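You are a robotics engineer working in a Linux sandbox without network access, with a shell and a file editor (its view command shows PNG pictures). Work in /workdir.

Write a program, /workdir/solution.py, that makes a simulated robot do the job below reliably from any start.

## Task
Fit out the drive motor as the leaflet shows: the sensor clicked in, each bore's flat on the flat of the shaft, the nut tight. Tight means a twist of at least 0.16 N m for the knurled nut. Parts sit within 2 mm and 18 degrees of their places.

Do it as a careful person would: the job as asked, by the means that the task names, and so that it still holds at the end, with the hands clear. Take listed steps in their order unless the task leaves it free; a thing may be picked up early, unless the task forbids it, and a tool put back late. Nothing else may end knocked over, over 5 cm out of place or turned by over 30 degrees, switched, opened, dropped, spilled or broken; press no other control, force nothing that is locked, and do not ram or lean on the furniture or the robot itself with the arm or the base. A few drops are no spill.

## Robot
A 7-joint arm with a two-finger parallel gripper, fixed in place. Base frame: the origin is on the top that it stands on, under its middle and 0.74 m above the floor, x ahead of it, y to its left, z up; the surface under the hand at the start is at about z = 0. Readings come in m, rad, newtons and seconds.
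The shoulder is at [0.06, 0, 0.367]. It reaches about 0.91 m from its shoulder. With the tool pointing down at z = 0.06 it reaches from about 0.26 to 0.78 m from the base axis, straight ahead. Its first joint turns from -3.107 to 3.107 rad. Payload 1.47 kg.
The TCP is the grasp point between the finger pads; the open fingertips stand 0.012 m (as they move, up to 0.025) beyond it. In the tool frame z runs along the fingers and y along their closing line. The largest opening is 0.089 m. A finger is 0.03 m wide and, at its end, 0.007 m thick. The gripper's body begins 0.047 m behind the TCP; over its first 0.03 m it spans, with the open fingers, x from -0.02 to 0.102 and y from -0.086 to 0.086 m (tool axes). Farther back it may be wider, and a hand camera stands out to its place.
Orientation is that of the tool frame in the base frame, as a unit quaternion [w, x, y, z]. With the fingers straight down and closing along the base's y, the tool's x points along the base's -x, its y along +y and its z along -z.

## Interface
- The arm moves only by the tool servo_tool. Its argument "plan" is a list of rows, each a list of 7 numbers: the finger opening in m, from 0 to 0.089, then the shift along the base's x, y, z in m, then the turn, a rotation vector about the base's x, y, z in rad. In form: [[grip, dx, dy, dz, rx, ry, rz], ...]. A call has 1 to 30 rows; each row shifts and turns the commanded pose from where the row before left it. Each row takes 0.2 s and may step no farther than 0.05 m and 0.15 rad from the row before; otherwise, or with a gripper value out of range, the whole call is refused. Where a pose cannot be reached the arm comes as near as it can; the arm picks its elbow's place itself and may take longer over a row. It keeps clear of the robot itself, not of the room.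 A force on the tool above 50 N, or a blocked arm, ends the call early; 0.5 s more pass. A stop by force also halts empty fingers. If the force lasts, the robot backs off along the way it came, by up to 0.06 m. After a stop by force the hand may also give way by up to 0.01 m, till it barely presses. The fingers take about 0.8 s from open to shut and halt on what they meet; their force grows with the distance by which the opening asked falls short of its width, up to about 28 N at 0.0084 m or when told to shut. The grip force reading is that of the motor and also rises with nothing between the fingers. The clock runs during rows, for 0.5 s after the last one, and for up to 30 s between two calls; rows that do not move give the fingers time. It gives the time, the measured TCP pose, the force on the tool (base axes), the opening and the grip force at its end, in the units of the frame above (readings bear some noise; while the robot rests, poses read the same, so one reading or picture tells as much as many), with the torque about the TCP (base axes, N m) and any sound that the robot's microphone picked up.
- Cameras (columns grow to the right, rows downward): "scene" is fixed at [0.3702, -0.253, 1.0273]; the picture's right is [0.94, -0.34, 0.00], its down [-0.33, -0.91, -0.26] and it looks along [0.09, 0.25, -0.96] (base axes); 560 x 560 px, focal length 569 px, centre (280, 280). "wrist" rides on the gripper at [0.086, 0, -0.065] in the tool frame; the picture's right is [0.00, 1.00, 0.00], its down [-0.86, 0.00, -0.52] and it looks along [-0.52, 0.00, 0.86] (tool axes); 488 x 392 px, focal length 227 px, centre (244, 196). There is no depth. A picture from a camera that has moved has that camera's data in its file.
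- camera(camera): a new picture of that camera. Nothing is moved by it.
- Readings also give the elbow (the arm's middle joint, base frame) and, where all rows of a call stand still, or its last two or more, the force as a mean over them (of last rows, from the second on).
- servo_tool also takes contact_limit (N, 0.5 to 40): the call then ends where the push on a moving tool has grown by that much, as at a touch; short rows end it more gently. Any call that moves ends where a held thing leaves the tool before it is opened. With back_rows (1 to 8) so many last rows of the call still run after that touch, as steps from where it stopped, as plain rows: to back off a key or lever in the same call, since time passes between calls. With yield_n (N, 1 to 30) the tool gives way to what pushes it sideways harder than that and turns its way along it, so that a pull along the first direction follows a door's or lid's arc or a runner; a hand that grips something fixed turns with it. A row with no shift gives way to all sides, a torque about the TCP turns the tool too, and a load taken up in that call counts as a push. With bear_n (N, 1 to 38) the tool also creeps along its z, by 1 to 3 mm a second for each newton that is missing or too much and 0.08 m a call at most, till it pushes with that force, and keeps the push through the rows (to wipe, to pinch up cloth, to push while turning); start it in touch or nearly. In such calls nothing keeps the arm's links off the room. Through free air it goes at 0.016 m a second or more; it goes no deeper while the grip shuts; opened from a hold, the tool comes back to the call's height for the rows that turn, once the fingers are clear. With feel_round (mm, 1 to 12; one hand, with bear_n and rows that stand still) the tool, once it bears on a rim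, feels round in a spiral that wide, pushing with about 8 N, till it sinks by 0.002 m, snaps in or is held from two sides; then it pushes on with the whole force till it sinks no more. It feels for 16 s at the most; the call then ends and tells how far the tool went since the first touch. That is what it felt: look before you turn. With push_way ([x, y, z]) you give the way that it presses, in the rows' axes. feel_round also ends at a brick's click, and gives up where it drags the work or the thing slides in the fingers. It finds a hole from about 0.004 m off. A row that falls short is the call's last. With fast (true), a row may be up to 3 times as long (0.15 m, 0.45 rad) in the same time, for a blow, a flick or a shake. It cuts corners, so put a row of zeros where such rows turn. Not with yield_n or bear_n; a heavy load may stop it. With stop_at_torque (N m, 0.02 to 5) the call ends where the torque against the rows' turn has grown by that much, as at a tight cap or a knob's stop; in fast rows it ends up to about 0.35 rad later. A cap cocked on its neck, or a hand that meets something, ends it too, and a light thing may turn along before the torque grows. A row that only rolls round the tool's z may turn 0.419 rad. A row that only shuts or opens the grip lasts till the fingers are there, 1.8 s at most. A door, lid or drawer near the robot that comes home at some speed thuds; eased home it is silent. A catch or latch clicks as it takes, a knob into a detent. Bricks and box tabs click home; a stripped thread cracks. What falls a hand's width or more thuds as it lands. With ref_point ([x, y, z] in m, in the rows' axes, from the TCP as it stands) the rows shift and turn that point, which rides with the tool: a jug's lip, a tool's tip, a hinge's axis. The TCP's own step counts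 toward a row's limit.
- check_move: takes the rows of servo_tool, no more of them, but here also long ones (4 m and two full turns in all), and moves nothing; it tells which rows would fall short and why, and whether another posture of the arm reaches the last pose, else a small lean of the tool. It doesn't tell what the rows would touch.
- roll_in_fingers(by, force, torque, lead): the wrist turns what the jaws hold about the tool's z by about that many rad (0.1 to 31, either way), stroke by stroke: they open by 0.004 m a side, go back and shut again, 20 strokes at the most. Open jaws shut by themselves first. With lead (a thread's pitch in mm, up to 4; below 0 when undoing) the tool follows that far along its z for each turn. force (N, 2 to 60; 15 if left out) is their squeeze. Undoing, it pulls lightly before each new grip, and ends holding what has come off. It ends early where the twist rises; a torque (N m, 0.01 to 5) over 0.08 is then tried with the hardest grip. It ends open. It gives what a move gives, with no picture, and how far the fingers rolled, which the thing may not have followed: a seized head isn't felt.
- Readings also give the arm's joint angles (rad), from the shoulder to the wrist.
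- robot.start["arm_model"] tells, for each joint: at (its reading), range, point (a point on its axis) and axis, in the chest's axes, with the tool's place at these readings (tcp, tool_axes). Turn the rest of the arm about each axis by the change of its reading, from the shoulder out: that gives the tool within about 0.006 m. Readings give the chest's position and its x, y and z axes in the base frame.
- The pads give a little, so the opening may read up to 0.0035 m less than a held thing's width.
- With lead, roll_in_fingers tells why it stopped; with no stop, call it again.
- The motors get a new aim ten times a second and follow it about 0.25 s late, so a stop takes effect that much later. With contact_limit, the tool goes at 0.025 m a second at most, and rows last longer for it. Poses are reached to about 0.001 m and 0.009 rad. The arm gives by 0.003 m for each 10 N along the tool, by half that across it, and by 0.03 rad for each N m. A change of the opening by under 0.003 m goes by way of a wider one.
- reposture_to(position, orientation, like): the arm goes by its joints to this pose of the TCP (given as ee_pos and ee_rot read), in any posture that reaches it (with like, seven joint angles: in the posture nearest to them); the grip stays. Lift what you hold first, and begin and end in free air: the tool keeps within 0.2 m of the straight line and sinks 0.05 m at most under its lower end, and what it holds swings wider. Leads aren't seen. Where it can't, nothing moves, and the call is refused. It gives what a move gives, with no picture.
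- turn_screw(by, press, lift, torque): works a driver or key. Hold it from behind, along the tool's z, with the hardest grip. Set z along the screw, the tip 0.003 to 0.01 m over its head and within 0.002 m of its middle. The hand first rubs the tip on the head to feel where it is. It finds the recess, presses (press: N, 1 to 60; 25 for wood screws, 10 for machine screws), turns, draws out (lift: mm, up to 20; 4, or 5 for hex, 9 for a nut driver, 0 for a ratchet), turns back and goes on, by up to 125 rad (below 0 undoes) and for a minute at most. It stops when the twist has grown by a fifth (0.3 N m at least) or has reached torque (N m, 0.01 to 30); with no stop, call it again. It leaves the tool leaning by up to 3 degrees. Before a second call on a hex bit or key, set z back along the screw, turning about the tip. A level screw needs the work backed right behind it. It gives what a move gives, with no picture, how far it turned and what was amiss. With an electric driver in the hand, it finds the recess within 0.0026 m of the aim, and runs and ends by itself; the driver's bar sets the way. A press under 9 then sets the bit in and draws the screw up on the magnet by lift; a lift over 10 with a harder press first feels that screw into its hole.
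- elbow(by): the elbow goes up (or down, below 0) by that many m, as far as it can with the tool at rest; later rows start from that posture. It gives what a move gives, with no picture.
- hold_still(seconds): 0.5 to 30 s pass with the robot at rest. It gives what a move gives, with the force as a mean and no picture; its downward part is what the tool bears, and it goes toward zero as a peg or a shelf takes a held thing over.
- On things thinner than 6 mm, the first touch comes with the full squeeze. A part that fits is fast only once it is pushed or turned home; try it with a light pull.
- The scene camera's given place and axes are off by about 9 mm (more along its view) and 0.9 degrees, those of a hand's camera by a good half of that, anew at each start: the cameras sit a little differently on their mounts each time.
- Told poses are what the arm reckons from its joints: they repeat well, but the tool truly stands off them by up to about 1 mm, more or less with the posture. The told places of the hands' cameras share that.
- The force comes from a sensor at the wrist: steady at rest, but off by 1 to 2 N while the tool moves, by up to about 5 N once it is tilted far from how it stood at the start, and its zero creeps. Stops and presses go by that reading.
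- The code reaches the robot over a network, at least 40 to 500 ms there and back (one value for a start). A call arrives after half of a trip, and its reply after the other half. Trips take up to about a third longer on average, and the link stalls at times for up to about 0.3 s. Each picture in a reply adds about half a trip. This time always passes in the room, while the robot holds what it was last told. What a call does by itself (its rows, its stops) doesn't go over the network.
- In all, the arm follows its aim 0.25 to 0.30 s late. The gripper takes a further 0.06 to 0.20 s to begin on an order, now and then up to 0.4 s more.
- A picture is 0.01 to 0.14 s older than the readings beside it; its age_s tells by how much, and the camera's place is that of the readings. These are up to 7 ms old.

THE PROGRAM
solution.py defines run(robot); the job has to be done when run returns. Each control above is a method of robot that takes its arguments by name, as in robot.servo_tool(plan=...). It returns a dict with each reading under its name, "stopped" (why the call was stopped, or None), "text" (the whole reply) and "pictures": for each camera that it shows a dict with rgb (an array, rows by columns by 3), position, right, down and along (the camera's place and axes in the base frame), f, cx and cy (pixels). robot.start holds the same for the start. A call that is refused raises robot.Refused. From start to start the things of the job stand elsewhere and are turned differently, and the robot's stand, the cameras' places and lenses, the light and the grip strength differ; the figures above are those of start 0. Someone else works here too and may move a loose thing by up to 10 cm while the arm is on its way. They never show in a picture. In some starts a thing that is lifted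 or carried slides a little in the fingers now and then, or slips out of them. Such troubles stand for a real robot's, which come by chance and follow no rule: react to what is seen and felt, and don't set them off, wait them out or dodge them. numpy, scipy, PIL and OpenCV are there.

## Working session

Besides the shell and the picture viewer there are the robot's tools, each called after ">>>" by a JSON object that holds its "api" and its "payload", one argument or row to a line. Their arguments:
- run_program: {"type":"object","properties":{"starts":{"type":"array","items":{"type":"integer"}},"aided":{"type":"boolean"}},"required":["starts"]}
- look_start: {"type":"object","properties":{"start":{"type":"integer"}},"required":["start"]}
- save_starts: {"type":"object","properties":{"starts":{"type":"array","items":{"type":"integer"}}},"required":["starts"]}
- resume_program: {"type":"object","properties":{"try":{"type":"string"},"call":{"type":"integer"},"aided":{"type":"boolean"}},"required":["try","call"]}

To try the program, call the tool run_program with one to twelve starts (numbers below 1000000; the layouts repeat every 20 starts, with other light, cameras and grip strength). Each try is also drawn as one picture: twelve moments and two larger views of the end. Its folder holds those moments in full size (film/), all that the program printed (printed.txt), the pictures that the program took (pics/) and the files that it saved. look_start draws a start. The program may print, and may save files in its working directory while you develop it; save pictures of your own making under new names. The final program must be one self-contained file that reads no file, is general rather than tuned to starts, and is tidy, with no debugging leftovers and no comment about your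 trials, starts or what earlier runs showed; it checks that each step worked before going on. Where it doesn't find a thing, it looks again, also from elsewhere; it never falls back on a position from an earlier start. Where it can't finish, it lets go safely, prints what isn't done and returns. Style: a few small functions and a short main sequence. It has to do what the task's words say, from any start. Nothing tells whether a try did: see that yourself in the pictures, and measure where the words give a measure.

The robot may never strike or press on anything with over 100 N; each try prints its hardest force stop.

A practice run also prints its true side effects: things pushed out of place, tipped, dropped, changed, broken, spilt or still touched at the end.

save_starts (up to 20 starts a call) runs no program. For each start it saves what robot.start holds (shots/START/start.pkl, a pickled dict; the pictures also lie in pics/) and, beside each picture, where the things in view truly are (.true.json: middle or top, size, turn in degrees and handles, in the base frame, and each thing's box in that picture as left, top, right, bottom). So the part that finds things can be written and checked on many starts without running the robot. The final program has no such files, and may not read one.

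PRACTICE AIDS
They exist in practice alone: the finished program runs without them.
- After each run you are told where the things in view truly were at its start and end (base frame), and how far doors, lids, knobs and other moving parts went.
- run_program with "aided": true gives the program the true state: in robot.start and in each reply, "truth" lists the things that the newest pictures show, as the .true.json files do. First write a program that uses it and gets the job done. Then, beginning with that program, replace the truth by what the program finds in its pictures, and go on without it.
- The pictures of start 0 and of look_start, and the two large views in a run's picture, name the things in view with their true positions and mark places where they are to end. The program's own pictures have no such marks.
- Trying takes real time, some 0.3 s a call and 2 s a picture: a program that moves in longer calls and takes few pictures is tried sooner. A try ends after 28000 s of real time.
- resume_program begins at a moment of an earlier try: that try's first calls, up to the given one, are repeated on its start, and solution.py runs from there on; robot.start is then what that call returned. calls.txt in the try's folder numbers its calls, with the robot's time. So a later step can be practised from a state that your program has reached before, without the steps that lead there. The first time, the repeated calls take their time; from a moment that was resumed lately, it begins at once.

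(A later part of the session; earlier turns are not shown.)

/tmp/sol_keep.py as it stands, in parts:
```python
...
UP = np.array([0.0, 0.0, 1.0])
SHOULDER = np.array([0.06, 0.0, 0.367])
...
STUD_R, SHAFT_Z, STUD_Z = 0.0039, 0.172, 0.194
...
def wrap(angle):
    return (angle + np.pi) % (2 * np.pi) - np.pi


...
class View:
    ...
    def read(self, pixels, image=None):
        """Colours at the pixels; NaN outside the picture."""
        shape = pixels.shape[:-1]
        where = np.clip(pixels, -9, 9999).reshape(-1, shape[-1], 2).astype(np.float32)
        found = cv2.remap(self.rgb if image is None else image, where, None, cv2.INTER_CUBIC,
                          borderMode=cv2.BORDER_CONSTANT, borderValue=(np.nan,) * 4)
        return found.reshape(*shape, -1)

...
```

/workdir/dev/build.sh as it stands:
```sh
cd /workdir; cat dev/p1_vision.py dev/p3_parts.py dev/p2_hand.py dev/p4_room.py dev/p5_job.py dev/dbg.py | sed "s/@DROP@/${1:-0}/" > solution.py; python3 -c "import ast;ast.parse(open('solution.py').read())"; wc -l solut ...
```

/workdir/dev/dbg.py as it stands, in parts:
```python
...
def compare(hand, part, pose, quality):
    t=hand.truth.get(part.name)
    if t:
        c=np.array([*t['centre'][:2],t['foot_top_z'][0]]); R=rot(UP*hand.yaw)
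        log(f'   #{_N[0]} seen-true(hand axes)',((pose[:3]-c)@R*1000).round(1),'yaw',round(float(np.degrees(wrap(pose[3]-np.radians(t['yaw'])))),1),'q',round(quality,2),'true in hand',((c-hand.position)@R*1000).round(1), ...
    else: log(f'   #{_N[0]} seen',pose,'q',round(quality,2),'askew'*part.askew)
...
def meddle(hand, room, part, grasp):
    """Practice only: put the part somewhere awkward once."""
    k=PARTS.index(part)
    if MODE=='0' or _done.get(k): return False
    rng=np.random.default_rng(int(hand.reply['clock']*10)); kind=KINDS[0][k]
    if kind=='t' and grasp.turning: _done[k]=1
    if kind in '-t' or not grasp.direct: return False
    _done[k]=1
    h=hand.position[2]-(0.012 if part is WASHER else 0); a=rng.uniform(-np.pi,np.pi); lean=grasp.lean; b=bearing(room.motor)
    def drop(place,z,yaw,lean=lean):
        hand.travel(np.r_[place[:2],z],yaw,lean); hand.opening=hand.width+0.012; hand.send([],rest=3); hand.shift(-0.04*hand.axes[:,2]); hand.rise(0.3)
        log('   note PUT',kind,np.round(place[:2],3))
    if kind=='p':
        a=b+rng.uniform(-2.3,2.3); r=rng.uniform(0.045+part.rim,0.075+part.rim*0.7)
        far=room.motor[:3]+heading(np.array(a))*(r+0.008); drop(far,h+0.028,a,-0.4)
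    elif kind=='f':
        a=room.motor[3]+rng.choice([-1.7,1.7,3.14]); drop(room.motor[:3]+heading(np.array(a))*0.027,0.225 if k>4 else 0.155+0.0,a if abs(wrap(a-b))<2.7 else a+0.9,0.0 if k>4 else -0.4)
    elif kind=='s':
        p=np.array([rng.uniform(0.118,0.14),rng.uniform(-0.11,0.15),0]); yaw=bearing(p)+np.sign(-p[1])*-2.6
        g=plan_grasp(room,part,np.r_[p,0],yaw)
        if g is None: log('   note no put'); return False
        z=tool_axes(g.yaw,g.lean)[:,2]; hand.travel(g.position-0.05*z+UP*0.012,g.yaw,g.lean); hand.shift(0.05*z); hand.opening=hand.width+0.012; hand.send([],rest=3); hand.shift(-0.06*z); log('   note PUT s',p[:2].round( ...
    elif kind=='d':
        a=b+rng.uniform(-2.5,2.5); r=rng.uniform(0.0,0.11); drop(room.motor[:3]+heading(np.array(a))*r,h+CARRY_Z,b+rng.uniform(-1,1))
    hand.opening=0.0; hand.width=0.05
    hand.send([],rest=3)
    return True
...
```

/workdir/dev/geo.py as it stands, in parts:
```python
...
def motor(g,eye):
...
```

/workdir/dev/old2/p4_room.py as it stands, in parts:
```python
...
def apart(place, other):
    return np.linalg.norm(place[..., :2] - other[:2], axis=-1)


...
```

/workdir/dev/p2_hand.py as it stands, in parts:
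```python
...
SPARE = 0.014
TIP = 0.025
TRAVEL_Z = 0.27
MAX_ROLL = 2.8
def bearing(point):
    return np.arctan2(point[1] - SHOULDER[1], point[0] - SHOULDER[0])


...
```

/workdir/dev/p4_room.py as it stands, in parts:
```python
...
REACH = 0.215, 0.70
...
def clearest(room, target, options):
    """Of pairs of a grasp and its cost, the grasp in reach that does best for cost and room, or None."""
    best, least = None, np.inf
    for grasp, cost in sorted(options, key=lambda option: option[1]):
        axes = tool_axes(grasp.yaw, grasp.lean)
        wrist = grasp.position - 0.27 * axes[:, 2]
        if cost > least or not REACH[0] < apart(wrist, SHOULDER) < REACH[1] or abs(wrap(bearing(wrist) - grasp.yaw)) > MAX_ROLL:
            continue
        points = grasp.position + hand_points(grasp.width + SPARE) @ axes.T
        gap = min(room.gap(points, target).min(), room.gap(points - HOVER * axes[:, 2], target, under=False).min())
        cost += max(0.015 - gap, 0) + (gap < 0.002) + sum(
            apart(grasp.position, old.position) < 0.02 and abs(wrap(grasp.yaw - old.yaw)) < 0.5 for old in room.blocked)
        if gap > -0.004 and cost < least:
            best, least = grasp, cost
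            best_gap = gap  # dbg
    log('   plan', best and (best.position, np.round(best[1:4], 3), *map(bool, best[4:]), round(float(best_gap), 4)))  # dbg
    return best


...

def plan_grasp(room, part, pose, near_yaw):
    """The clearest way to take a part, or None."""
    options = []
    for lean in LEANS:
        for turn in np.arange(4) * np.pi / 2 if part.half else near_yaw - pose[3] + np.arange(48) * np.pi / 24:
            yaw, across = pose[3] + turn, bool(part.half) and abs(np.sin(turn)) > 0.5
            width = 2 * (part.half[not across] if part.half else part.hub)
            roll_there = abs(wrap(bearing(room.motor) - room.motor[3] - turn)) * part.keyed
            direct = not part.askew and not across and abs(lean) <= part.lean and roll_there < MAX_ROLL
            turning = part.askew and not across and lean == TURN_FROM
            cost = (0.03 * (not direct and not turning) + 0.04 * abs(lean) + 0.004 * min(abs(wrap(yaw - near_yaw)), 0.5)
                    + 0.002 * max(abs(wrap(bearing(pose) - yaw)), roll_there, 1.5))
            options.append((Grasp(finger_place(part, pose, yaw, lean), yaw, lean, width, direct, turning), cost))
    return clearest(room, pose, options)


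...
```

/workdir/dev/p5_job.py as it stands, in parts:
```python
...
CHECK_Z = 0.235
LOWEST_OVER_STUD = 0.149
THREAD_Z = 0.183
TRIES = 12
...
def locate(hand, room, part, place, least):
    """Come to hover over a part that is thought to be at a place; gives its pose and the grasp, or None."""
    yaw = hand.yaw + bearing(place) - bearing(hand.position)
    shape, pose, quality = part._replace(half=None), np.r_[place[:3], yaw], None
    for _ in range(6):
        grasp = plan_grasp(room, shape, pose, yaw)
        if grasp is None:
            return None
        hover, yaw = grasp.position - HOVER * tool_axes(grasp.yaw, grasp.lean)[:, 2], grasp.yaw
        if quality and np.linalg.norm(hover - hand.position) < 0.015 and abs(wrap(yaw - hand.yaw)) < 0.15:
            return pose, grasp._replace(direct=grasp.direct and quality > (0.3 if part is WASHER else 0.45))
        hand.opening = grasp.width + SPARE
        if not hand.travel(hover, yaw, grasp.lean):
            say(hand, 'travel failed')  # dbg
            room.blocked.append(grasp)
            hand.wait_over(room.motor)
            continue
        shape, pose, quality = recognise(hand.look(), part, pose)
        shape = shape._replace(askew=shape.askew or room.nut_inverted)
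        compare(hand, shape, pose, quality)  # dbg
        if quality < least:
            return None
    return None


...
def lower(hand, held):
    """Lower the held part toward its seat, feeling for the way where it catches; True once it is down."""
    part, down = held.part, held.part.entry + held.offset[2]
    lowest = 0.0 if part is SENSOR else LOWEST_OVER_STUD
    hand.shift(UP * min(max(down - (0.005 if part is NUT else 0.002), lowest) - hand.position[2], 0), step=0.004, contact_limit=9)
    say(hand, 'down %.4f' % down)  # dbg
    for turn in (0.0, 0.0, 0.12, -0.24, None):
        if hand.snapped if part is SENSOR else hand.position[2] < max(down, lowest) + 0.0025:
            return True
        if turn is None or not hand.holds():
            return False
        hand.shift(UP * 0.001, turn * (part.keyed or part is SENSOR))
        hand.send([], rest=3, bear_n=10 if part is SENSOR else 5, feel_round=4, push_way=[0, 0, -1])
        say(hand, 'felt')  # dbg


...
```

```bash
cd /workdir; python3 dev/events.py runs/022_*; grep -n -i "force\|stopped" runs/022_start49/log.txt | cut -c1-400 | head -20
```

```text
022_start48 sensor0 PUT p [ 0.512 -0.174] | sensor1 OFF[-380.8   47.7   -0. ] ([0.451, -0.362, 0.006], 90, 22) askew90 aside | sensor2 | spacer0 NOPLAN no put | disc0 PUT p [ 0.451 -0.18 ] | disc1 OFF[  9.4 283.6   2. ] ([0.452, -0.172, 0.012], 14, 42) comb comb ([0.452, -0.172, 0.012], 14, 57) q0.32 comb comb | fan0 | flywheel0 | pulley0 PUT s [0.127 0.138] | pulley1 askew90 OFF[ -86. -327.    4.] ([0.135, 0.139, 0.014], 90, 89) askew90 aside | pulley2 askew90 OFF[182.6  -4.7   6. ] ([0.093, 0.181, 0.014], 90, 98) NOPLAN comb NOPLAN comb ([0.093, 0.181, 0.014], 90, 113) comb NO GRIP@0.033 NOPLAN comb | washer0 PUT p [ 0.563 -0.148] | washer1 NO GRIP@0.037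 ([0.519, -0.294, 0.002], 0, 132) NO GRIP@0.038 NO GRIP@0.031 q0.31 NO GRIP@0.038 | nut0 askew0 aside | nut1 askew90 aside | nut2 SLID[ 0.6 -1.2 -0.2 -0.1]t180 aside | nut3
022_start49 sensor0 PUT p [ 0.482 -0.075] | sensor1 ([0.146, 0.081, 0.006], 90, 22) askew90 NOPLAN comb comb ([0.146, 0.081, 0.006], 90, 37) askew90 NOPLAN comb comb | spacer0 q0.11 ([0.322, -0.127, 0.005], 0, 53) PUT s [0.122 0.105] | spacer1 ([0.191, 0.106, 0.005], 180, 61) comb NOPLAN q0.31 comb askew180 q0.27 ([0.191, 0.106, 0.005], 180, 83) comb NOPLAN NOPLAN comb askew180 | disc0 PUT p [ 0.387 -0.105] | disc1 ([0.382, -0.109, 0.011], 13, 106) NO GRIP@0.035 comb NOPLAN comb NOPLAN q0.32 ([0.379, -0.108, 0.011], 12, 125) aside | disc2 q0.28 | disc3 NO GRIP@0.148 q0.33 NO GRIP@0.148 NO GRIP@0.148 ([0.424, -0.028, 0.095], 0, 146) comb | disc4 q0.05 ([0.424, -0.028, 0.095], 0, 159) comb LEFT[ 0.4  -0.    0.19]row 3 | disc5 q0.06 ([0.424, -0.028, 0.095], 0, 172) comb | disc6 q0.05 ([0.424, -0.028, 0.095], 0, 185) comb NOPLAN NOPLAN comb ([0.424, -0.028, 0.095], 0, 199) comb NOPLAN comb | fan0 q0.24 | flywheel0 LEFT[0.42 0.13 0.26]row 10 q0.19 | flywheel1 q0.25 | flywheel2 q0.04 ([0.424, -0.028, 0.133], 0, 238) comb comb NOPLAN NOPLAN ([0.424, -0.028, 0.133], 0, 252) comb comb NOPLAN NOPLAN | pulley0 NOPLAN no put | washer0 PUT p [ 0.395 -0.092] | washer1 NO GRIP@0.038 ([0.417, -0.096, 0.01], 180, 274) NO GRIP@0.039 NO GRIP@0.026 comb aside | washer2 SLID[-0.1 -1.1  0.  -0.1]t180 | nut0 askew0 LEFT[ 0.31 -0.07  0.22]row 7 | nut1 q0.05 ([0.323, -0.074, 0.007], 0, 298)
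022_start50 sensor0 NOPLAN no put f | spacer0 PUT f [ 0.438 -0.221] | spacer1 OFF[-202.3  -75.8  -85. ] ([0.43, -0.23, 0.09], 0, 26) comb NO GRIP@0.148 NO GRIP@0.147 askew0 comb NOPLAN NOPLAN ([0.43, -0.23, 0.09], 0, 51) comb | disc0 NOPLAN no put | fan0 | flywheel0 | pulley0 PUT p [ 0.529 -0.234] | pulley1 askew0 OFF[-75.6 275.8  -8. ] ([0.518, -0.228, 0.018], 0, 83) comb aside | pulley2 | washer0 PUT p [ 0.543 -0.173] | washer1 NO GRIP@0.038 ([0.544, -0.168, 0.002], 0, 103) q0.34 NO GRIP@0.038 NO GRIP@0.029 NO GRIP@0.041 NO GRIP@0.032 comb TRAVEL FAILED@0.314 TRAVEL FAILED@0.321 NO GRIP@0.036 NO GRIP@0.037 comb TRAVEL FAILED@0.289 NO GRIP@0.037 ([0.544, -0.169, 0.002], 0, 132) q0.31 NO GRIP@0.039 NO GRIP@0.029 q0.33 NO GRIP@0.041 NO GRIP@0.032 comb NO GRIP@0.039 comb NO GRIP@0.038 | nut0 PUT s [ 0.122 -0.082] | nut1 ([0.113, -0.084, 0.007], 0, 163) NO GRIP@0.029 NOPLAN comb NOPLAN comb ([0.113, -0.084, 0.007], 0, 180) NO GRIP@0.029 NOPLAN comb NOPLAN comb
119:   set down: t=900.1 p=[0.325, -0.2114, 0.0358] F=[1.6, 0.2, 0.7] w=0.0237 q=[1.2, -0.7, -2.3, 2.6, -0.6, 0.3, 1.6] hardest press of base, trunk or arm so far: 33 N stops so far: 3 stopped in row 11: the force on the tool changed by as much as was asked; the commanded pose now lies on the row's line, as far along as the tool got
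141:   no grip: t=973.0 p=[0.4324, -0.032, 0.148] F=[1.2, 0.2, 0.3] w=0.0377 q=[-0.3, 0.0, 0.2, 2.6, -0.0, 0.5, 0.8] hardest press of base, trunk or arm so far: 33 N stops so far: 3 stopped in row 7: the force on the tool changed by as much as was asked; the commanded pose now lies on the row's line, as far along as the tool got
145:   no grip: t=989.8 p=[0.4226, -0.0248, 0.1481] F=[1.8, 0.1, 0.1] w=0.0377 q=[0.1, 0.0, -0.2, 2.6, 0.0, 0.5, -2.4] hardest press of base, trunk or arm so far: 33 N stops so far: 4, the hardest at 50 N stopped in row 7: the force on the tool passed its limit at 50 N (the readings are from after the stop); the commanded pose is now the measured one
149:   no grip: t=1002.4 p=[0.4264, -0.0209, 0.148] F=[1.3, -0.2, 0.1] w=0.0377 q=[0.1, 0.0, -0.1, 2.6, -0.0, 0.5, -1.8] hardest press of base, trunk or arm so far: 33 N stops so far: 4, the hardest at 50 N stopped in row 7: the force on the tool changed by as much as was asked; the commanded pose now lies on the row's line, as far along as the tool got
174:   carried: t=1183.9 p=[0.4033, -0.0025, 0.1861] F=[1.5, -0.2, 1.0] w=0.0 q=[-1.2, -1.1, 2.1, 2.6, 2.6, -0.2, -0.8] hardest press of base, trunk or arm so far: 33 N stops so far: 5, the hardest at 50 N stopped in row 3: the held thing left the tool; the commanded pose is now the measured one
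232:   carried: t=1561.8 p=[0.4227, 0.1297, 0.2565] F=[2.0, 0.9, 0.6] w=0.0 q=[0.4, -0.2, -0.0, 2.5, -0.0, 0.9, -0.3] heard: thud hardest press of base, trunk or arm so far: 33 N stops so far: 5, the hardest at 50 N stopped in row 10: the held thing left the tool; the commanded pose is now the measured one
320:   set down: t=2001.8 p=[0.3204, -0.2194, 0.0275] F=[1.4, 0.7, 1.6] w=0.0256 q=[0.8, -1.4, -2.2, 2.3, -0.7, 0.8, -1.8] hardest press of base, trunk or arm so far: 33 N stops so far: 5, the hardest at 50 N stopped in row 13: the force on the tool changed by as much as was asked; the commanded pose now lies on the row's line, as far along as the tool got
346:   carried: t=2071.9 p=[0.3138, -0.0719, 0.2194] F=[0.7, 1.6, -0.1] w=0.0 q=[-0.4, -0.7, -0.1, 3.0, 0.5, 0.8, 1.5] hardest press of base, trunk or arm so far: 33 N stops so far: 5, the hardest at 50 N stopped in row 7: the held thing left the tool; the commanded pose is now the measured one
363:   down 0.2136: t=2140.6 p=[0.4236, -0.0282, 0.2149] F=[2.4, 0.4, 0.8] w=0.03 q=[1.0, -0.3, -1.0, 2.6, -0.4, 0.8, 0.3] hardest press of base, trunk or arm so far: 33 N stops so far: 5, the hardest at 50 N stopped in row 9: the force on the tool changed by as much as was asked; the commanded pose now lies on the row's line, as far along as the tool got
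```

```bash
cd /workdir; grep -n "^motor\|^thrust\|^knurled" runs/022_start50/log.txt; awk '/^thrust washer 0/,/^knurled nut 0/' runs/022_start50/log.txt | sed 's/hardest press.*stops so far: [0-9]*//' | cut -c1-260 | head -80
```

```text
3:motor [ 0.4593 -0.205  -0.      5.4853] [-0.0072 -0.0103 -0.0061 -0.0016  0.0014 -0.0066] 0.8446280991735537
151:thrust washer 0
157:thrust washer 1
242:knurled nut 0
249:knurled nut 1
thrust washer 0
   plan (array([ 0.5757, -0.3958,  0.035 ]), array([-0.68 ,  0.   ,  0.026]), True, False, 0.1161)
   #95 seen-true(hand axes) [ 0.1 -0.6 -0. ] yaw 6.0 q 0.47 true in hand [  3.5   2.6 -73.7] -5.7 tilt 0 
   plan (array([ 0.5797, -0.3965,  0.038 ]), array([-0.68 ,  0.   ,  0.026]), True, False, 0.1189)
   gripped: t=597.7 p=[0.5796, -0.3964, 0.0369] F=[-0.2, -0.4, -0.1] w=0.0257 q=[-0.5, 1.0, -0.1, 1.3, 0.2, 0.8, -0.1]
   note PUT p [ 0.543 -0.173]
thrust washer 1
   plan (array([ 0.5797, -0.3965,  0.038 ]), array([0.046, 0.   , 0.026]), True, False, 0.1106)
   #96 seen-true(hand axes) [  30.4 -229.8   12. ] yaw -5.4 q 0.53 true in hand [-25.4 230.1 -88.5] 5.4 tilt 0 
   plan (array([ 0.5849, -0.3962,  0.038 ]), array([0.046, 0.   , 0.026]), True, False, 0.1137)
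   no grip: t=626.6 p=[0.5844, -0.3961, 0.0377] F=[-0.2, -0.1, 0.2] w=0.0065 q=[-0.6, 1.0, -0.1, 1.3, 0.1, 0.8, -0.7]
   note ([0.544, -0.168, 0.002], 0, 103)
   guess [ 0.5771 -0.3945  0.    ] 0.588
   guess [ 0.5422 -0.1679  0.    ] 0.389
   plan (array([ 0.5771, -0.3945,  0.035 ]), array([-2.051,  0.   ,  0.026]), True, False, 0.1085)
   #104 seen-true(hand axes) [195.  137.5  12. ] yaw 159.5 q 0.34 true in hand [-185.6 -133.6  -85.2] 125.3 tilt 0 
   plan (array([ 0.5766, -0.4043,  0.038 ]), array([-2.051,  0.   ,  0.026]), True, False, 0.1166)
   no grip: t=668.6 p=[0.5762, -0.4035, 0.0385] F=[-3.3, 1.6, 1.7] w=0.006 q=[-0.9, 1.1, 0.3, 1.3, -0.4, 0.8, 1.6]
   plan (array([ 0.5771, -0.3945,  0.026 ]), array([-2.035,  0.   ,  0.026]), True, False, 0.0722)
   #106 seen-true(hand axes) [181.1 133.3  -0. ] yaw -124.6 q 0.42 true in hand [-188.3 -131.   -76.2] 124.5 tilt 0 
   plan (array([ 0.5825, -0.3895,  0.026 ]), array([-2.035,  0.   ,  0.026]), True, False, 0.0724)
   no grip: t=683.0 p=[0.5827, -0.3903, 0.0289] F=[-1.1, 0.1, 4.7] w=0.0136 q=[-0.9, 1.1, 0.3, 1.3, -0.4, 0.8, 1.6]
   plan (array([ 0.5442, -0.1671,  0.0375]), array([ 0.364, -0.2  ,  0.026]), True, False, 0.0065)
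   #108 seen-true(hand axes) [ 9.4  0.4 12. ] yaw -107.1 q 0.44 true in hand [-10.8  -0.  -86.1] -13.1 tilt 0 
   plan (array([ 0.549 , -0.1656,  0.0405]), array([ 0.364, -0.2  ,  0.026]), True, False, 0.0115)
   no grip: t=701.7 p=[0.5495, -0.1662, 0.0406] F=[0.0, -0.2, -0.5] w=0.0 q=[-0.9, 0.9, 0.7, 1.8, -0.8, 0.9, -0.1]
   plan (array([ 0.5411, -0.1684,  0.0299]), array([ 0.468, -0.4  ,  0.026]), False, False, -0.003)
   #110 seen-true(hand axes) [-0.1  0.7 -0. ] yaw 11.3 q 0.55 true in hand [-16.6  -1.6 -76.6] -19.0 tilt 0 
   plan (array([ 0.5425, -0.168 ,  0.0299]), array([ 0.468, -0.4  ,  0.026]), False, False, -0.003)
   no grip: t=717.8 p=[0.5432, -0.1666, 0.0323] F=[1.0, 0.5, 5.3] w=0.0 q=[-0.8, 1.0, 0.7, 1.6, -0.9, 1.2, -0.2]
   comb [ 0.4593 -0.205 ] (array([ 0.5413, -0.205 ,  0.008 ]), 0.73) (array([ 0.4583, -0.287 ,  0.008 ]), 0.71) (array([ 0.3773, -0.204 ,  0.008 ]), 0.7)
   plan (array([ 0.5455, -0.2154,  0.0363]), array([1.954, 0.9  , 0.026]), False, False, 0.0022)
   travel failed: t=759.4 p=[0.5427, -0.243, 0.3141] F=[-1.7, -0.1, -0.3] w=0.0399 q=[2.3, -1.3, -2.2, 0.4, -0.2, 2.3, -2.2] out of reach, approached as far as the arm can: row 11 (row 11: the arm is stretched; short by 0.02 m and 0.052 rad)
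   plan (array([ 0.5455, -0.2154,  0.0363]), array([1.954, 0.9  , 0.026]), False, False, 0.0022)
   travel failed: t=773.6 p=[0.5406, -0.2442, 0.3214] F=[-1.4, 0.3, -0.5] w=0.0399 q=[-0.7, 1.2, 0.1, 0.3, 0.4, 2.3, -2.4] out of reach, approached as far as the arm can: row 8 (row 8: the arm is stretched; short by 0.021 m and 0.052 rad)
   plan (array([ 0.5503, -0.1983,  0.0363]), array([3.787, 0.9  , 0.026]), False, False, -0.0038)
   #116 seen-true(hand axes) [22.8 27.   8. ] yaw -163.0 q 0.48 true in hand [ 26.5 -27.3 -67.9] 148.0 tilt 0 
   plan (array([ 0.5509, -0.1975,  0.0363]), array([3.787, 0.9  , 0.026]), False, False, -0.0038)
   no grip: t=798.8 p=[0.5508, -0.1974, 0.0364] F=[0.1, -0.4, -0.8] w=0.0 q=[-2.7, -1.5, 2.1, 1.1, 0.4, 1.5, 2.1]
   plan (array([ 0.4584, -0.2858,  0.0379]), array([-1.62 , -0.4  ,  0.026]), False, False, 0.0111)
   #118 seen-true(hand axes) [124.4 -79.7   8. ] yaw -165.3 q 0.45 true in hand [-140.7   81.3  -83.3] 97.6 tilt 0 
   plan (array([ 0.4588, -0.2865,  0.0373]), array([-1.62 , -0.3  ,  0.026]), True, False, 0.0033)
   no grip: t=816.9 p=[0.4594, -0.2862, 0.0374] F=[-1.0, 0.1, -0.2] w=0.0 q=[-3.0, -1.2, 2.1, 1.8, 1.3, 1.3, 0.1]
   comb [ 0.5797 -0.3965] (array([ 0.4607, -0.2865,  0.008 ]), 0.69)
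   plan (array([ 0.4606, -0.2853,  0.0379]), array([ 4.749, -0.4  ,  0.026]), False, False, 0.0106)
   travel failed: t=852.9 p=[0.5792, -0.3952, 0.2891] F=[-0.4, 0.4, -0.9] w=0.0396 q=[-0.6, 1.2, 0.1, 0.3, -0.2, 1.9, -0.5] out of reach, approached as far as the arm can: row 16 (row 16: the arm is stretched; short by 0.002 m and 0.052 rad)
   plan (array([ 0.4582, -0.2975,  0.0363]), array([7.629, 0.9  , 0.026]), False, False, 0.0178)
   #124 seen-true(hand axes) [-134.6   56.6    8. ] yaw 94.6 q 0.59 true in hand [183.4 -54.5 -67.8] -72.0 tilt 0 
   plan (array([ 0.4592, -0.2864,  0.0379]), array([10.508, -0.4  ,  0.026]), False, False, 0.0034)
   #125 seen-true(hand axes) [146.2 -20.6   8. ] yaw 94.6 q 0.5 true in hand [-162.7   20.3  -84. ] 122.8 tilt 0 
   plan (array([ 0.4581, -0.2876,  0.0379]), array([10.508, -0.4  ,  0.026]), False, False, 0.0049)
   no grip: t=883.6 p=[0.4582, -0.287, 0.0375] F=[-1.3, 0.2, -0.1] w=0.0 q=[-0.8, 0.7, 0.0, 2.0, 0.6, 0.7, 0.8]
   note ([0.544, -0.169, 0.002], 0, 132)
   guess [ 0.5757 -0.3947  0.    ] 0.629
   guess [ 0.5398 -0.1722  0.    ] 0.4
   plan (array([ 0.5757, -0.3947,  0.035 ]), array([4.155, 0.   , 0.026]), True, False, 0.1059)
   #133 seen-true(hand axes) [181.4 150.8  12. ] yaw 113.1 q 0.31 true in hand [-175.8 -145.3  -84.3] 126.8 tilt 0 
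   plan (array([ 0.5764, -0.4026,  0.038 ]), array([4.155, 0.   , 0.026]), True, False, 0.1134)
   no grip: t=928.3 p=[0.5762, -0.4025, 0.0386] F=[-2.0, 0.9, -0.3] w=0.006 q=[-0.3, 1.1, -0.6, 1.3, 0.6, 0.9, 1.1]
   plan (array([ 0.5757, -0.3947,  0.026 ]), array([-2.118,  0.   ,  0.026]), True, False, 0.071)
   #135 seen-true(hand axes) [168.2 147.9  -0. ] yaw -126.3 q 0.47 true in hand [-175.6 -145.3  -75.9] 126.3 tilt 0 
   plan (array([ 0.5829, -0.3896,  0.026 ]), array([-2.118,  0.   ,  0.026]), True, False, 0.0724)
   no grip: t=942.3 p=[0.5832, -0.3904, 0.0286] F=[-0.1, -1.2, 2.7] w=0.0136 q=[-0.3, 1.2, -0.5, 1.3, 0.7, 0.9, 1.1]
   plan (array([ 0.5418, -0.1716,  0.0375]), array([ 0.275, -0.2  ,  0.026]), True, False, 0.0021)
   #137 seen-true(hand axes) [ 9.5 -0.8 12. ] yaw -109.2 q 0.33 true in hand [ -6.5   2.  -87. ] -10.8 tilt 0 
   plan (array([ 0.5497, -0.1682,  0.0405]), array([ 0.275, -0.2  ,  0.026]), True, False, 0.0105)
   no grip: t=960.9 p=[0.5495, -0.1687, 0.041] F=[-0.1, -0.1, -0.6] w=0.0 q=[-0.1, 0.8, -0.2, 1.8, 0.1, 0.7, -0.6]
   plan (array([ 0.5455, -0.17  ,  0.0298]), array([3.516, 0.7  , 0.026]), False, False, -0.0035)
   #139 seen-true(hand axes) [0.7 0.5 0. ] yaw 8.9 q 0.81 true in hand [ 33.2  -0.9 -67.1] 163.5 tilt 0 
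   plan (array([ 0.5424, -0.1704,  0.0299]), array([ 6.788, -0.4  ,  0.026]), False, False, -0.0035)
   #140 seen-true(hand axes) [-0.8 -0.4  0. ] yaw 8.9 q 0.5 true in hand [-17.6   0.7 -76.1] -23.9 tilt 0 
   plan (array([ 0.5424, -0.1703,  0.0299]), array([ 6.788, -0.4  ,  0.026]), False, False, -0.0035)
   no grip: t=995.5 p=[0.5438, -0.1701, 0.0323] F=[0.7, 0.3, 6.2] w=0.0 q=[-0.1, 0.8, -0.2, 1.7, -0.2, 0.9, -0.6]
   comb [ 0.4593 -0.205 ] (array([ 0.5413, -0.205 ,  0.008 ]), 0.74) (array([ 0.4603, -0.123 ,  0.008 ]), 0.71) (array([ 0.3773, -0.204 ,  0.008 ]), 0.7)
   plan (array([ 0.5406, -0.204 ,  0.0379]), array([-0.929, -0.4  ,  0.026]), False, False, -0.0036)
   #146 seen-true(hand axes) [ 22.9 -23.2   8. ] yaw -163.2 q 0.53 true in hand [-39.5  22.8 -83.8] 58.0 tilt 0 
   plan (array([ 0.5416, -0.2053,  0.0379]), array([-0.929, -0.4  ,  0.026]), False, False, -0.0033)
   no grip: t=1036.9 p=[0.541, -0.2047, 0.0386] F=[-1.1, 0.2, -0.4] w=0.0 q=[-0.3, 0.9, -0.2, 1.6, 0.4, 1.1, 0.2]
   plan (array([ 0.4608, -0.1242,  0.0379]), array([ 1.935, -0.4  ,  0.026]), False, False, 0.0054)
   #148 seen-true(hand axes) [81.  63.6  8. ] yaw -51.6 q 0.48 true in hand [-95.8 -63.2 -84.2] -105.7 tilt 0 
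```

```bash
cd /workdir; grep -n "^motor" runs/022_start48/log.txt; awk '/^magnet disc 1/,/^cooling fan 0/' runs/022_start48/log.txt | sed 's/hardest press.*stops so far: [0-9]*//' | cut -c1-260 | head -60; echo; grep -n "^motor" runs/022_start49/log.txt;  awk '/^magnet disc 1/,/^magnet disc 3/' runs/022_start49/log.txt | sed 's/hardest press.*stops so far: [0-9]*//' | cut -c1-260 | head -60
```

```text
3:motor [ 0.4942 -0.0998  0.      5.5082] [-0.0011  0.005  -0.0063 -0.0003 -0.0051 -0.0045] 0.8016666666666666
magnet disc 1
   plan (array([ 0.653 , -0.3758,  0.0319]), array([ 3.992, -0.1  ,  0.024]), True, False, 0.0331)
   #36 seen-true(hand axes) [  9.4 283.6   2. ] yaw 20.0 q 0.0 true in hand [ -25.8 -284.9  -82.6] 29.1 tilt 14 
   note ([0.452, -0.172, 0.012], 14, 42)
   comb [ 0.4942 -0.0998] (array([ 0.4522, -0.1748,  0.    ]), 0.8)
   plan (array([ 0.45  , -0.1769,  0.0344]), array([-2.383, -0.4  ,  0.024]), False, False, 0.0025)
   #47 seen-true(hand axes) [-8.1  0.4  2. ] yaw 14.0 q 0.36 true in hand [-24.6  -1.6 -82.2] 34.4 tilt 14 
   comb [ 0.6546 -0.374 ]
   note ([0.452, -0.172, 0.012], 14, 57)
   guess [ 0.455  -0.1693  0.    ] 0.069
   plan (array([ 0.4502, -0.1759,  0.0343]), array([0.94 , 0.7  , 0.024]), False, False, 0.002)
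   #58 seen-true(hand axes) [-3.2  0.4  2. ] yaw 0.0 q 0.54 true in hand [ 35.6   0.8 -74.7] -156.0 tilt 14 
   plan (array([ 0.4477, -0.1765,  0.0344]), array([ 3.951, -0.4  ,  0.024]), False, False, 0.0038)
   #59 seen-true(hand axes) [-1.5  0.2  2. ] yaw -14.0 q 0.32 true in hand [-25.2  -0.3 -81.5] 31.5 tilt 14 
   plan (array([ 0.4502, -0.1742,  0.0346]), array([7.092, 0.5  , 0.024]), False, False, 0.0031)
   #60 seen-true(hand axes) [-4.2 -0.2  2. ] yaw 0.0 q 0.53 true in hand [ 26.9   0.7 -81.2] -148.3 tilt 14 
   plan (array([ 0.4472, -0.1774,  0.0344]), array([10.234, -0.4  ,  0.024]), False, False, 0.0038)
   #61 seen-true(hand axes) [-1.9  0.4  2. ] yaw -12.0 q 0.31 true in hand [-26.9   0.1 -82.2] 31.5 tilt 14 
   plan (array([ 0.4506, -0.174 ,  0.0346]), array([13.376,  0.5  ,  0.024]), False, False, 0.0031)
   #62 seen-true(hand axes) [-3.8 -0.2  2. ] yaw 0.0 q 0.52 true in hand [ 26.4  -0.3 -80.5] -148.2 tilt 14 
   plan (array([ 0.4474, -0.1771,  0.0344]), array([16.517, -0.4  ,  0.024]), False, False, 0.0038)
   #63 seen-true(hand axes) [-2.5  0.3  2. ] yaw -9.0 q 0.28 true in hand [-25.9   0.1 -82.2] 31.5 tilt 14 
   comb [ 0.4942 -0.0998]
   comb [ 0.6546 -0.374 ]
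   guess [ 0.7355 -0.1372  0.    ] 0.983
cooling fan 0

3:motor [ 0.426  -0.0286 -0.      5.4992] [-0.0057  0.0005  0.      0.0048  0.0004  0.0056] 0.8327814569536424
magnet disc 1
   plan (array([ 0.4991, -0.1607,  0.0305]), array([-2.049,  0.   ,  0.024]), True, False, 0.0198)
   #100 seen-true(hand axes) [ -0.8 138.2   1. ] yaw 67.0 q 0.02 true in hand [   8.  -128.1  -80.5] -97.7 tilt 13 
   note ([0.382, -0.109, 0.011], 13, 106)
   guess [ 0.3866 -0.1064  0.    ] 0.248
   plan (array([ 0.3841, -0.1099,  0.0346]), array([7.253, 0.5  , 0.024]), False, False, 0.0029)
   #107 seen-true(hand axes) [-1.1 -1.2  1. ] yaw 1.0 q 0.57 true in hand [ 23.7   2.9 -78.9] 89.4 tilt 13 
   plan (array([ 0.3823, -0.1106,  0.0305]), array([10.264,  0.   ,  0.024]), True, False, 0.0025)
   #108 seen-true(hand axes) [-1.2  1.6  1. ] yaw 0.0 q 0.42 true in hand [ -0.4  -1.3 -82.1] -83.0 tilt 13 
   plan (array([ 0.3821, -0.1113,  0.0338]), array([10.264, -0.3  ,  0.024]), False, False, 0.0021)
   #109 seen-true(hand axes) [-2.2  1.7  1. ] yaw -26.0 q 0.36 true in hand [-16.1  -1.4 -82. ] -83.0 tilt 13 
   plan (array([ 0.3827, -0.1108,  0.0344]), array([10.264, -0.4  ,  0.024]), False, False, 0.0038)
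   no grip: t=778.5 p=[0.383, -0.111, 0.0349] F=[1.0, -0.5, 4.0] w=0.034 q=[-1.0, 0.5, 0.6, 2.6, 1.3, 0.1, 0.5] 
   comb [ 0.426  -0.0286] (array([ 0.377 , -0.0926,  0.    ]), 0.66)
   plan None
   comb [ 0.4991 -0.1607] (array([ 0.3991, -0.1197,  0.    ]), 0.69) (array([ 0.4031, -0.1037,  0.008 ]), 0.67) (array([ 0.3721, -0.1157,  0.    ]), 0.61)
   plan None
   plan (array([ 0.4033, -0.1062,  0.0399]), array([-1.474, -0.1  ,  0.024]), True, False, 0.0083)
   #119 seen-true(hand axes) [ 4.6 12.4  9. ] yaw 147.0 q 0.32 true in hand [ -6.5 -24.  -90.5] -131.4 tilt 12 
   note ([0.379, -0.108, 0.011], 12, 125)
   guess [ 0.3845 -0.106   0.    ] 0.281
   plan (array([ 0.3825, -0.1083,  0.0344]), array([ 3.981, -0.4  ,  0.024]), False, False, 0.0032)
   #126 seen-true(hand axes) [-3.1  1.4  1. ] yaw 33.0 q 0.39 true in hand [-17.1  -3.2 -80.7] -84.3 tilt 12 
   plan (array([ 0.38  , -0.1089,  0.0344]), array([ 3.981, -0.4  ,  0.024]), False, False, 0.0038)
   gripped: t=890.6 p=[0.3788, -0.1092, 0.036] F=[-2.0, 0.0, 8.3] w=0.0237 q=[1.7, -0.6, -2.4, 2.7, -0.1, -0.1, 1.6] 
   plan (array([ 0.3249, -0.2112,  0.0289]), array([-2.244, -0.4  ,  0.024]), False, False, 0.0751)
   aside [ 0.331  -0.2036  0.    ]
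   carried: t=897.0 p=[0.3252, -0.2114, 0.0735] F=[1.8, 0.1, 0.7] w=0.0237 q=[1.1, -0.6, -2.1, 2.6, -0.5, 0.4, 1.6] 
   set down: t=900.1 p=[0.325, -0.2114, 0.0358] F=[1.6, 0.2, 0.7] w=0.0237 q=[1.2, -0.7, -2.3, 2.6, -0.6, 0.3, 1.6]  stopped in row 11: the force on the tool changed by as much as was asked; the commanded pose now lies on the row's line, as far along as the to
magnet disc 2
   plan (array([ 0.331 , -0.2036,  0.0305]), array([-2.173,  0.   ,  0.024]), True, False, 0.0753)
   #128 seen-true(hand axes) [-0.7  1.6  0. ] yaw 0.0 q 0.8 true in hand [  7.4  -1.1 -80.1] -90.5 tilt 0 
   plan (array([ 0.3277, -0.2094,  0.0305]), array([-2.173,  0.   ,  0.024]), True, False, 0.0765)
   gripped: t=920.4 p=[0.3274, -0.209, 0.0303] F=[1.5, 0.2, 0.5] w=0.0237 q=[-0.1, 0.5, -0.4, 2.6, 1.0, 0.2, 0.7] 
   #129 seen-true(hand axes) [-0.8  1.5  0. ] yaw 0.0 q 0.62 true in hand [  0.8  -1.2 -30.3] -90.5 tilt 0 
   carried: t=929.7 p=[0.4264, -0.0292, 0.2447] F=[2.0, -0.1, -0.2] w=0.0237 q=[1.2, -0.7, -1.2, 2.5, -0.8, 1.1, -0.3] 
   #130 seen-true(hand axes) [ 1.2 -1.9  0.3] yaw 0.1 q -1 true in hand [ -0.1   0.4 -30.7] -90.6 tilt 0 
   #130 seen-true(hand axes) [ 1.2 -1.9  0.4] yaw 0.0 q 0.59 true in hand [ -0.1   0.4 -30.7] -90.6 tilt 0 
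   off goal [ 2.2207 -0.9445 -0.5842] -0.08115595160797359
   down 0.1283: t=937.2 p=[0.4245, -0.0284, 0.1486] F=[1.7, 0.0, 0.0] w=0.0237 q=[1.5, -0.6, -1.6, 2.5, -1.0, 0.8, -0.2] 
   released: t=941.3 p=[0.4245, -0.0284, 0.1487] F=[1.7, -0.1, -0.1] w=0.0379 q=[1.5, -0.6, -1.6, 2.5, -1.0, 0.8, -0.2] 
   #132 seen-true(hand axes) [ 0.3 -1.7 11.5] yaw -40.0 q 0.28 true in hand [   0.1    0.7 -148. ] -91.6 tilt 0 
   #132 seen-true(hand axes) [-2.2 -1.8  8.2] yaw -44.0 q 0.36 true in hand [   0.1    0.7 -148. ] -91.6 tilt 0 
   #133 seen-true(hand axes) [ 2.3 -0.2 10.8] yaw 29.0 q 0.26 true in hand [  -2.     0.8 -146.4] -41.4 tilt 0 
   #133 seen-true(hand axes) [-0.8  0.5  7.9] yaw -94.0 q 0.33 true in hand [  -2.     0.8 -146.4] -41.4 tilt 0 
   #134 seen-true(hand axes) [ 1.2 -1.6 12.8] yaw -43.0 q 0.3 true in hand [  -1.     1.8 -146.6] -87.3 tilt 0 
magnet disc 3
```

```bash
cd /workdir; python3 - <<'E'
import re
def sub(f,a,b):
    s=open(f).read(); assert s.count(a)==1,(f,a,s.count(a)); open(f,'w').write(s.replace(a,b))
sub('dev/p4_room.py','''        if cost > least or not REACH[0] < apart(wrist, SHOULDER) < REACH[1] or abs(wrap(bearing(wrist) - grasp.yaw)) > MAX_ROLL:
            continue
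''','''        stud = (room.motor[:3] + UP * STUD_Z - grasp.position) @ axes
        reached = REACH[0] < apart(wrist, SHOULDER) < REACH[1] and abs(wrap(bearing(wrist) - grasp.yaw)) < MAX_ROLL
        if cost > least or not reached or (abs(stud[0]) < 0.026 and abs(stud[1]) < 0.09 and stud[2] < -PALM):
            continue
''')
sub('dev/p2_hand.py','TIP = 0.025\n','TIP, PALM = 0.025, 0.045\n')
sub('dev/p4_room.py','''def plan_grasp(room, part, pose, near_yaw):
    """The clearest way to take a part, or None."""''','''def plan_grasp(room, part, pose, near_yaw, loyalty):
    """The clearest way to take a part, or None; loyalty is the cost of turning away from near_yaw."""''')
sub('dev/p4_room.py','0.004 * min(abs(wrap(yaw - near_yaw)), 0.5)','loyalty * min(abs(wrap(yaw - near_yaw)), 0.5)')
sub('dev/p5_job.py','''    for _ in range(6):
        grasp = plan_grasp(room, shape, pose, yaw)
''','''    for loyalty in (0.004, 0.004, 0.02, 0.1, 0.1, 0.1):
        grasp = plan_grasp(room, shape, pose, yaw, loyalty)
''')
sub('dev/p5_job.py','LOWEST_OVER_STUD = 0.149\n','')
sub('dev/p5_job.py','else LOWEST_OVER_STUD','else STUD_Z - PALM')
s=open('dev/dbg.py').read().replace("'askew'*part.askew","'askew'*bool(part.askew)").replace("np.r_[p,0],yaw)","np.r_[p,0],yaw,0.004)"); open('dev/dbg.py','w').write(s)
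E
sh dev/build.sh 0; du -sh runs; df -h . | tail -1
```

```text
1003 solution.py
3.0G	runs
/dev/vda        252G  4.4G   77G   6% /
```

>>> {"api": "run_program", "payload": {
  "starts": [60,61,62,63,64,65,66,67,68,69],
  "aided": true
}}

```text
start 60: the program ran to its end; ended at 637 s after 299 calls; force stops 0; side effects: none; picture: runs/023_start60/film.png
truly, at the start (base frame, m): shaft spacer middle [0.337, 0.231, 0.005], turned 177.0 degrees; magnet disc middle [0.706, -0.255, 0.007], turned 103.0 degrees; cooling fan middle [0.677, -0.149, 0.01], turned 131.0 degrees; iron flywheel middle [0.252, -0.055, 0.012], turned -4.0 degrees; belt pulley middle [0.391, -0.033, 0.01], turned 117.0 degrees; thrust washer middle [0.615, -0.29, 0.014], turned -45.0 degrees; speed sensor middle [0.529, -0.218, 0.012], turned 37.0 degrees; knurled nut middle [0.513, 0.026, 0.007], turned -84.0 degrees
truly, at the end (base frame, m): iron flywheel middle [0.495, -0.099, 0.143], turned -39.0 degrees; belt pulley middle [0.495, -0.099, 0.165], turned -47.0 degrees; knurled nut middle [0.495, -0.099, 0.187], turned 177.0 degrees; motor leaflet middle [0.767, 0.076, 0.133], turned -50.0 degrees
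All parts are on and the nut is tight.

start 61: the program ran to its end; ended at 442 s after 203 calls; force stops 0; side effects: none; picture: runs/023_start61/film.png
truly, at the start (base frame, m): shaft spacer middle [0.316, 0.187, 0.005], turned -177.0 degrees; magnet disc middle [0.714, -0.26, 0.007], turned -168.0 degrees; cooling fan middle [0.379, -0.229, 0.01], turned 64.0 degrees; iron flywheel middle [0.333, 0.076, 0.012], turned 16.0 degrees; belt pulley middle [0.588, -0.124, 0.01], turned -98.0 degrees; thrust washer middle [0.58, -0.255, 0.014], turned -45.0 degrees; speed sensor middle [0.548, 0.029, 0.012], turned 37.0 degrees; knurled nut middle [0.653, -0.045, 0.007], turned -41.0 degrees
truly, at the end (base frame, m): cooling fan middle [0.46, -0.064, 0.121], turned -47.0 degrees; iron flywheel middle [0.459, -0.064, 0.143], turned -44.0 degrees; belt pulley middle [0.46, -0.064, 0.165], turned -42.0 degrees; knurled nut middle [0.46, -0.064, 0.187], turned -45.0 degrees; motor leaflet middle [0.621, 0.209, 0.133], turned -45.0 degrees
All parts are on and the nut is tight.

start 62: the program ran to its end; ended at 555 s after 245 calls; force stops 0; side effects: none; picture: runs/023_start62/film.png
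truly, at the start (base frame, m): shaft spacer middle [0.342, -0.328, 0.005], turned -87.0 degrees; magnet disc middle [0.47, -0.074, 0.007], turned 10.0 degrees; cooling fan middle [0.689, -0.369, 0.01], turned 12.0 degrees; iron flywheel middle [0.27, -0.254, 0.012], turned 20.0 degrees; belt pulley middle [0.258, -0.103, 0.01], turned -17.0 degrees; thrust washer middle [0.509, -0.325, 0.014], turned -45.0 degrees; speed sensor middle [0.362, -0.288, 0.012], turned -151.0 degrees; knurled nut middle [0.211, -0.002, 0.007], turned -31.0 degrees
truly, at the end (base frame, m): cooling fan middle [0.389, -0.135, 0.121], turned -45.0 degrees; iron flywheel middle [0.389, -0.134, 0.143], turned -45.0 degrees; belt pulley middle [0.389, -0.134, 0.165], turned -45.0 degrees; knurled nut middle [0.389, -0.134, 0.187], turned -70.0 degrees; motor leaflet middle [0.537, 0.069, 0.133], turned -43.0 degrees
All parts are on and the nut is tight.

start 63: the program ran to its end; ended at 599 s after 282 calls; force stops 0; side effects: none; picture: runs/023_start63/film.png
truly, at the start (base frame, m): shaft spacer middle [0.195, -0.103, 0.005], turned -77.0 degrees; magnet disc middle [0.392, -0.575, 0.007], turned 106.0 degrees; cooling fan middle [0.42, -0.268, 0.01], turned -172.0 degrees; iron flywheel middle [0.145, -0.317, 0.012], turned -103.0 degrees; belt pulley middle [0.388, -0.104, 0.01], turned 124.0 degrees; thrust washer middle [0.23, -0.54, 0.014], turned -90.0 degrees; speed sensor middle [0.309, -0.186, 0.012], turned -60.0 degrees; knurled nut middle [0.212, -0.204, 0.007], turned -69.0 degrees; motor leaflet middle [0.606, -0.402, 0.133], turned -91.0 degrees
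truly, at the end (base frame, m): iron flywheel middle [0.28, -0.32, 0.143], turned -91.0 degrees; belt pulley middle [0.28, -0.32, 0.165], turned -90.0 degrees; knurled nut middle [0.28, -0.32, 0.187], turned -3.0 degrees; motor leaflet middle [0.606, -0.402, 0.133], turned -91.0 degrees
All parts are on and the nut is tight.

start 64: the program ran to its end; ended at 501 s after 226 calls; force stops 0; side effects: none; picture: runs/023_start64/film.png
truly, at the start (base frame, m): shaft spacer middle [0.595, -0.111, 0.005], turned -158.0 degrees; magnet disc middle [0.587, 0.025, 0.007], turned -48.0 degrees; cooling fan middle [0.657, -0.157, 0.01], turned -139.0 degrees; iron flywheel middle [0.23, 0.01, 0.012], turned -24.0 degrees; belt pulley middle [0.255, 0.216, 0.01], turned 160.0 degrees; thrust washer middle [0.58, -0.255, 0.014], turned -45.0 degrees; speed sensor middle [0.575, -0.032, 0.012], turned -58.0 degrees; knurled nut middle [0.384, 0.038, 0.007], turned -90.0 degrees; motor leaflet middle [0.643, 0.205, 0.133], turned -42.0 degrees
truly, at the end (base frame, m): iron flywheel middle [0.46, -0.064, 0.143], turned -46.0 degrees; belt pulley middle [0.46, -0.064, 0.165], turned -45.0 degrees; knurled nut middle [0.46, -0.064, 0.187], turned -97.0 degrees; motor leaflet middle [0.643, 0.205, 0.133], turned -42.0 degrees
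All parts are on and the nut is tight.

start 65: the program ran to its end; ended at 470 s after 275 calls; force stops 0; side effects: none; picture: runs/023_start65/film.png
truly, at the start (base frame, m): shaft spacer middle [0.113, 0.477, 0.005], turned -30.0 degrees; magnet disc middle [0.487, 0.128, 0.007], turned -144.0 degrees; cooling fan middle [0.495, 0.422, 0.01], turned -172.0 degrees; iron flywheel middle [0.154, 0.286, 0.012], turned 24.0 degrees; belt pulley middle [0.255, 0.423, 0.01], turned 74.0 degrees; thrust washer middle [0.64, 0.23, 0.014], turned 0.0 degrees; speed sensor middle [0.522, 0.266, 0.012], turned -102.0 degrees; knurled nut middle [0.404, 0.133, 0.007], turned 101.0 degrees; motor leaflet middle [0.377, 0.597, 0.133], turned 3.0 degrees
truly, at the end (base frame, m): shaft spacer middle [0.42, 0.28, 0.093], turned -66.0 degrees; magnet disc middle [0.53, 0.079, 0.007], turned 80.0 degrees; cooling fan middle [0.495, 0.422, 0.01], turned -172.0 degrees; iron flywheel middle [0.154, 0.286, 0.012], turned 24.0 degrees; belt pulley middle [0.255, 0.423, 0.01], turned 74.0 degrees; thrust washer middle [0.64, 0.23, 0.014], turned 0.0 degrees; speed sensor middle [0.451, 0.28, 0.097], turned 0.0 degrees; knurled nut middle [0.404, 0.133, 0.007], turned 101.0 degrees
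Not fitted: magnet disc, cooling fan, iron flywheel, belt pulley, thrust washer, knurled nut

start 66: the program ran to its end; ended at 613 s after 295 calls; force stops 0; side effects: none; picture: runs/023_start66/film.png
truly, at the start (base frame, m): shaft spacer middle [0.427, 0.08, 0.005], turned -110.0 degrees; magnet disc middle [0.522, -0.363, 0.007], turned -147.0 degrees; cooling fan middle [0.628, -0.209, 0.01], turned -3.0 degrees; iron flywheel middle [0.304, -0.239, 0.012], turned -7.0 degrees; belt pulley middle [0.244, 0.147, 0.01], turned -56.0 degrees; thrust washer middle [0.58, -0.325, 0.014], turned -45.0 degrees; speed sensor middle [0.479, -0.273, 0.012], turned -13.0 degrees; knurled nut middle [0.471, 0.057, 0.007], turned 39.0 degrees; motor leaflet middle [0.585, 0.144, 0.133], turned -41.0 degrees
truly, at the end (base frame, m): iron flywheel middle [0.459, -0.134, 0.143], turned -53.0 degrees; belt pulley middle [0.46, -0.135, 0.165], turned -44.0 degrees; knurled nut middle [0.46, -0.134, 0.187], turned 110.0 degrees; motor leaflet middle [0.585, 0.144, 0.133], turned -41.0 degrees
All parts are on and the nut is tight.

start 67: the program ran to its end; ended at 530 s after 277 calls; force stops 0; side effects: none; picture: runs/023_start67/film.png
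truly, at the start (base frame, m): shaft spacer middle [0.27, 0.331, 0.005], turned -105.0 degrees; magnet disc middle [0.618, 0.291, 0.007], turned -99.0 degrees; cooling fan middle [0.406, 0.469, 0.01], turned 175.0 degrees; iron flywheel middle [0.291, 0.065, 0.012], turned 77.0 degrees; belt pulley middle [0.442, 0.179, 0.01], turned 103.0 degrees; thrust washer middle [0.573, 0.403, 0.014], turned 45.0 degrees; speed sensor middle [0.342, 0.402, 0.012], turned 48.0 degrees; knurled nut middle [0.21, 0.231, 0.007], turned 25.0 degrees
truly, at the end (base frame, m): shaft spacer middle [0.382, 0.283, 0.093], turned 162.0 degrees; magnet disc middle [0.618, 0.291, 0.007], turned -99.0 degrees; cooling fan middle [0.406, 0.469, 0.01], turned 175.0 degrees; iron flywheel middle [0.291, 0.065, 0.012], turned 77.0 degrees; belt pulley middle [0.442, 0.179, 0.01], turned 103.0 degrees; thrust washer middle [0.573, 0.403, 0.014], turned 45.0 degrees; speed sensor middle [0.404, 0.305, 0.097], turned 45.0 degrees; knurled nut middle [0.21, 0.231, 0.007], turned 25.0 degrees
Not fitted: shaft spacer, magnet disc, cooling fan, iron flywheel, belt pulley, thrust washer, knurled nut

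start 68: the program ran to its end; ended at 711 s after 260 calls; force stops 1, the hardest at 50 N; side effects: none; picture: runs/023_start68/film.png
truly, at the start (base frame, m): shaft spacer middle [0.538, 0.098, 0.005], turned 35.0 degrees; magnet disc middle [0.656, -0.373, 0.007], turned -8.0 degrees; cooling fan middle [0.741, -0.139, 0.01], turned 108.0 degrees; iron flywheel middle [0.352, 0.23, 0.012], turned 166.0 degrees; belt pulley middle [0.367, -0.127, 0.01], turned -155.0 degrees; thrust washer middle [0.615, -0.29, 0.014], turned -45.0 degrees; speed sensor middle [0.39, 0.007, 0.012], turned 70.0 degrees; knurled nut middle [0.317, 0.027, 0.007], turned -25.0 degrees
truly, at the end (base frame, m): iron flywheel middle [0.495, -0.099, 0.143], turned -44.0 degrees; belt pulley middle [0.495, -0.099, 0.165], turned -44.0 degrees; knurled nut middle [0.495, -0.099, 0.187], turned -48.0 degrees; motor leaflet middle [0.647, 0.196, 0.133], turned -43.0 degrees
All parts are on and the nut is tight.

start 69: the program ran to its end; ended at 491 s after 207 calls; force stops 0; side effects: none; picture: runs/023_start69/film.png
truly, at the start (base frame, m): shaft spacer middle [0.254, -0.091, 0.005], turned 27.0 degrees; magnet disc middle [0.497, -0.16, 0.007], turned 153.0 degrees; cooling fan middle [0.718, -0.283, 0.01], turned -179.0 degrees; iron flywheel middle [0.42, 0.13, 0.012], turned 136.0 degrees; belt pulley middle [0.274, 0.02, 0.01], turned -154.0 degrees; thrust washer middle [0.544, -0.219, 0.014], turned -45.0 degrees; speed sensor middle [0.326, 0.079, 0.012], turned 121.0 degrees; knurled nut middle [0.319, -0.066, 0.007], turned -160.0 degrees; motor leaflet middle [0.581, 0.274, 0.133], turned -43.0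 degrees
truly, at the end (base frame, m): cooling fan middle [0.425, -0.028, 0.121], turned -45.0 degrees; iron flywheel middle [0.424, -0.028, 0.143], turned -45.0 degrees; belt pulley middle [0.425, -0.028, 0.165], turned -43.0 degrees; knurled nut middle [0.424, -0.028, 0.187], turned -15.0 degrees; motor leaflet middle [0.581, 0.274, 0.133], turned -43.0 degrees
All parts are on and the nut is tight.
```

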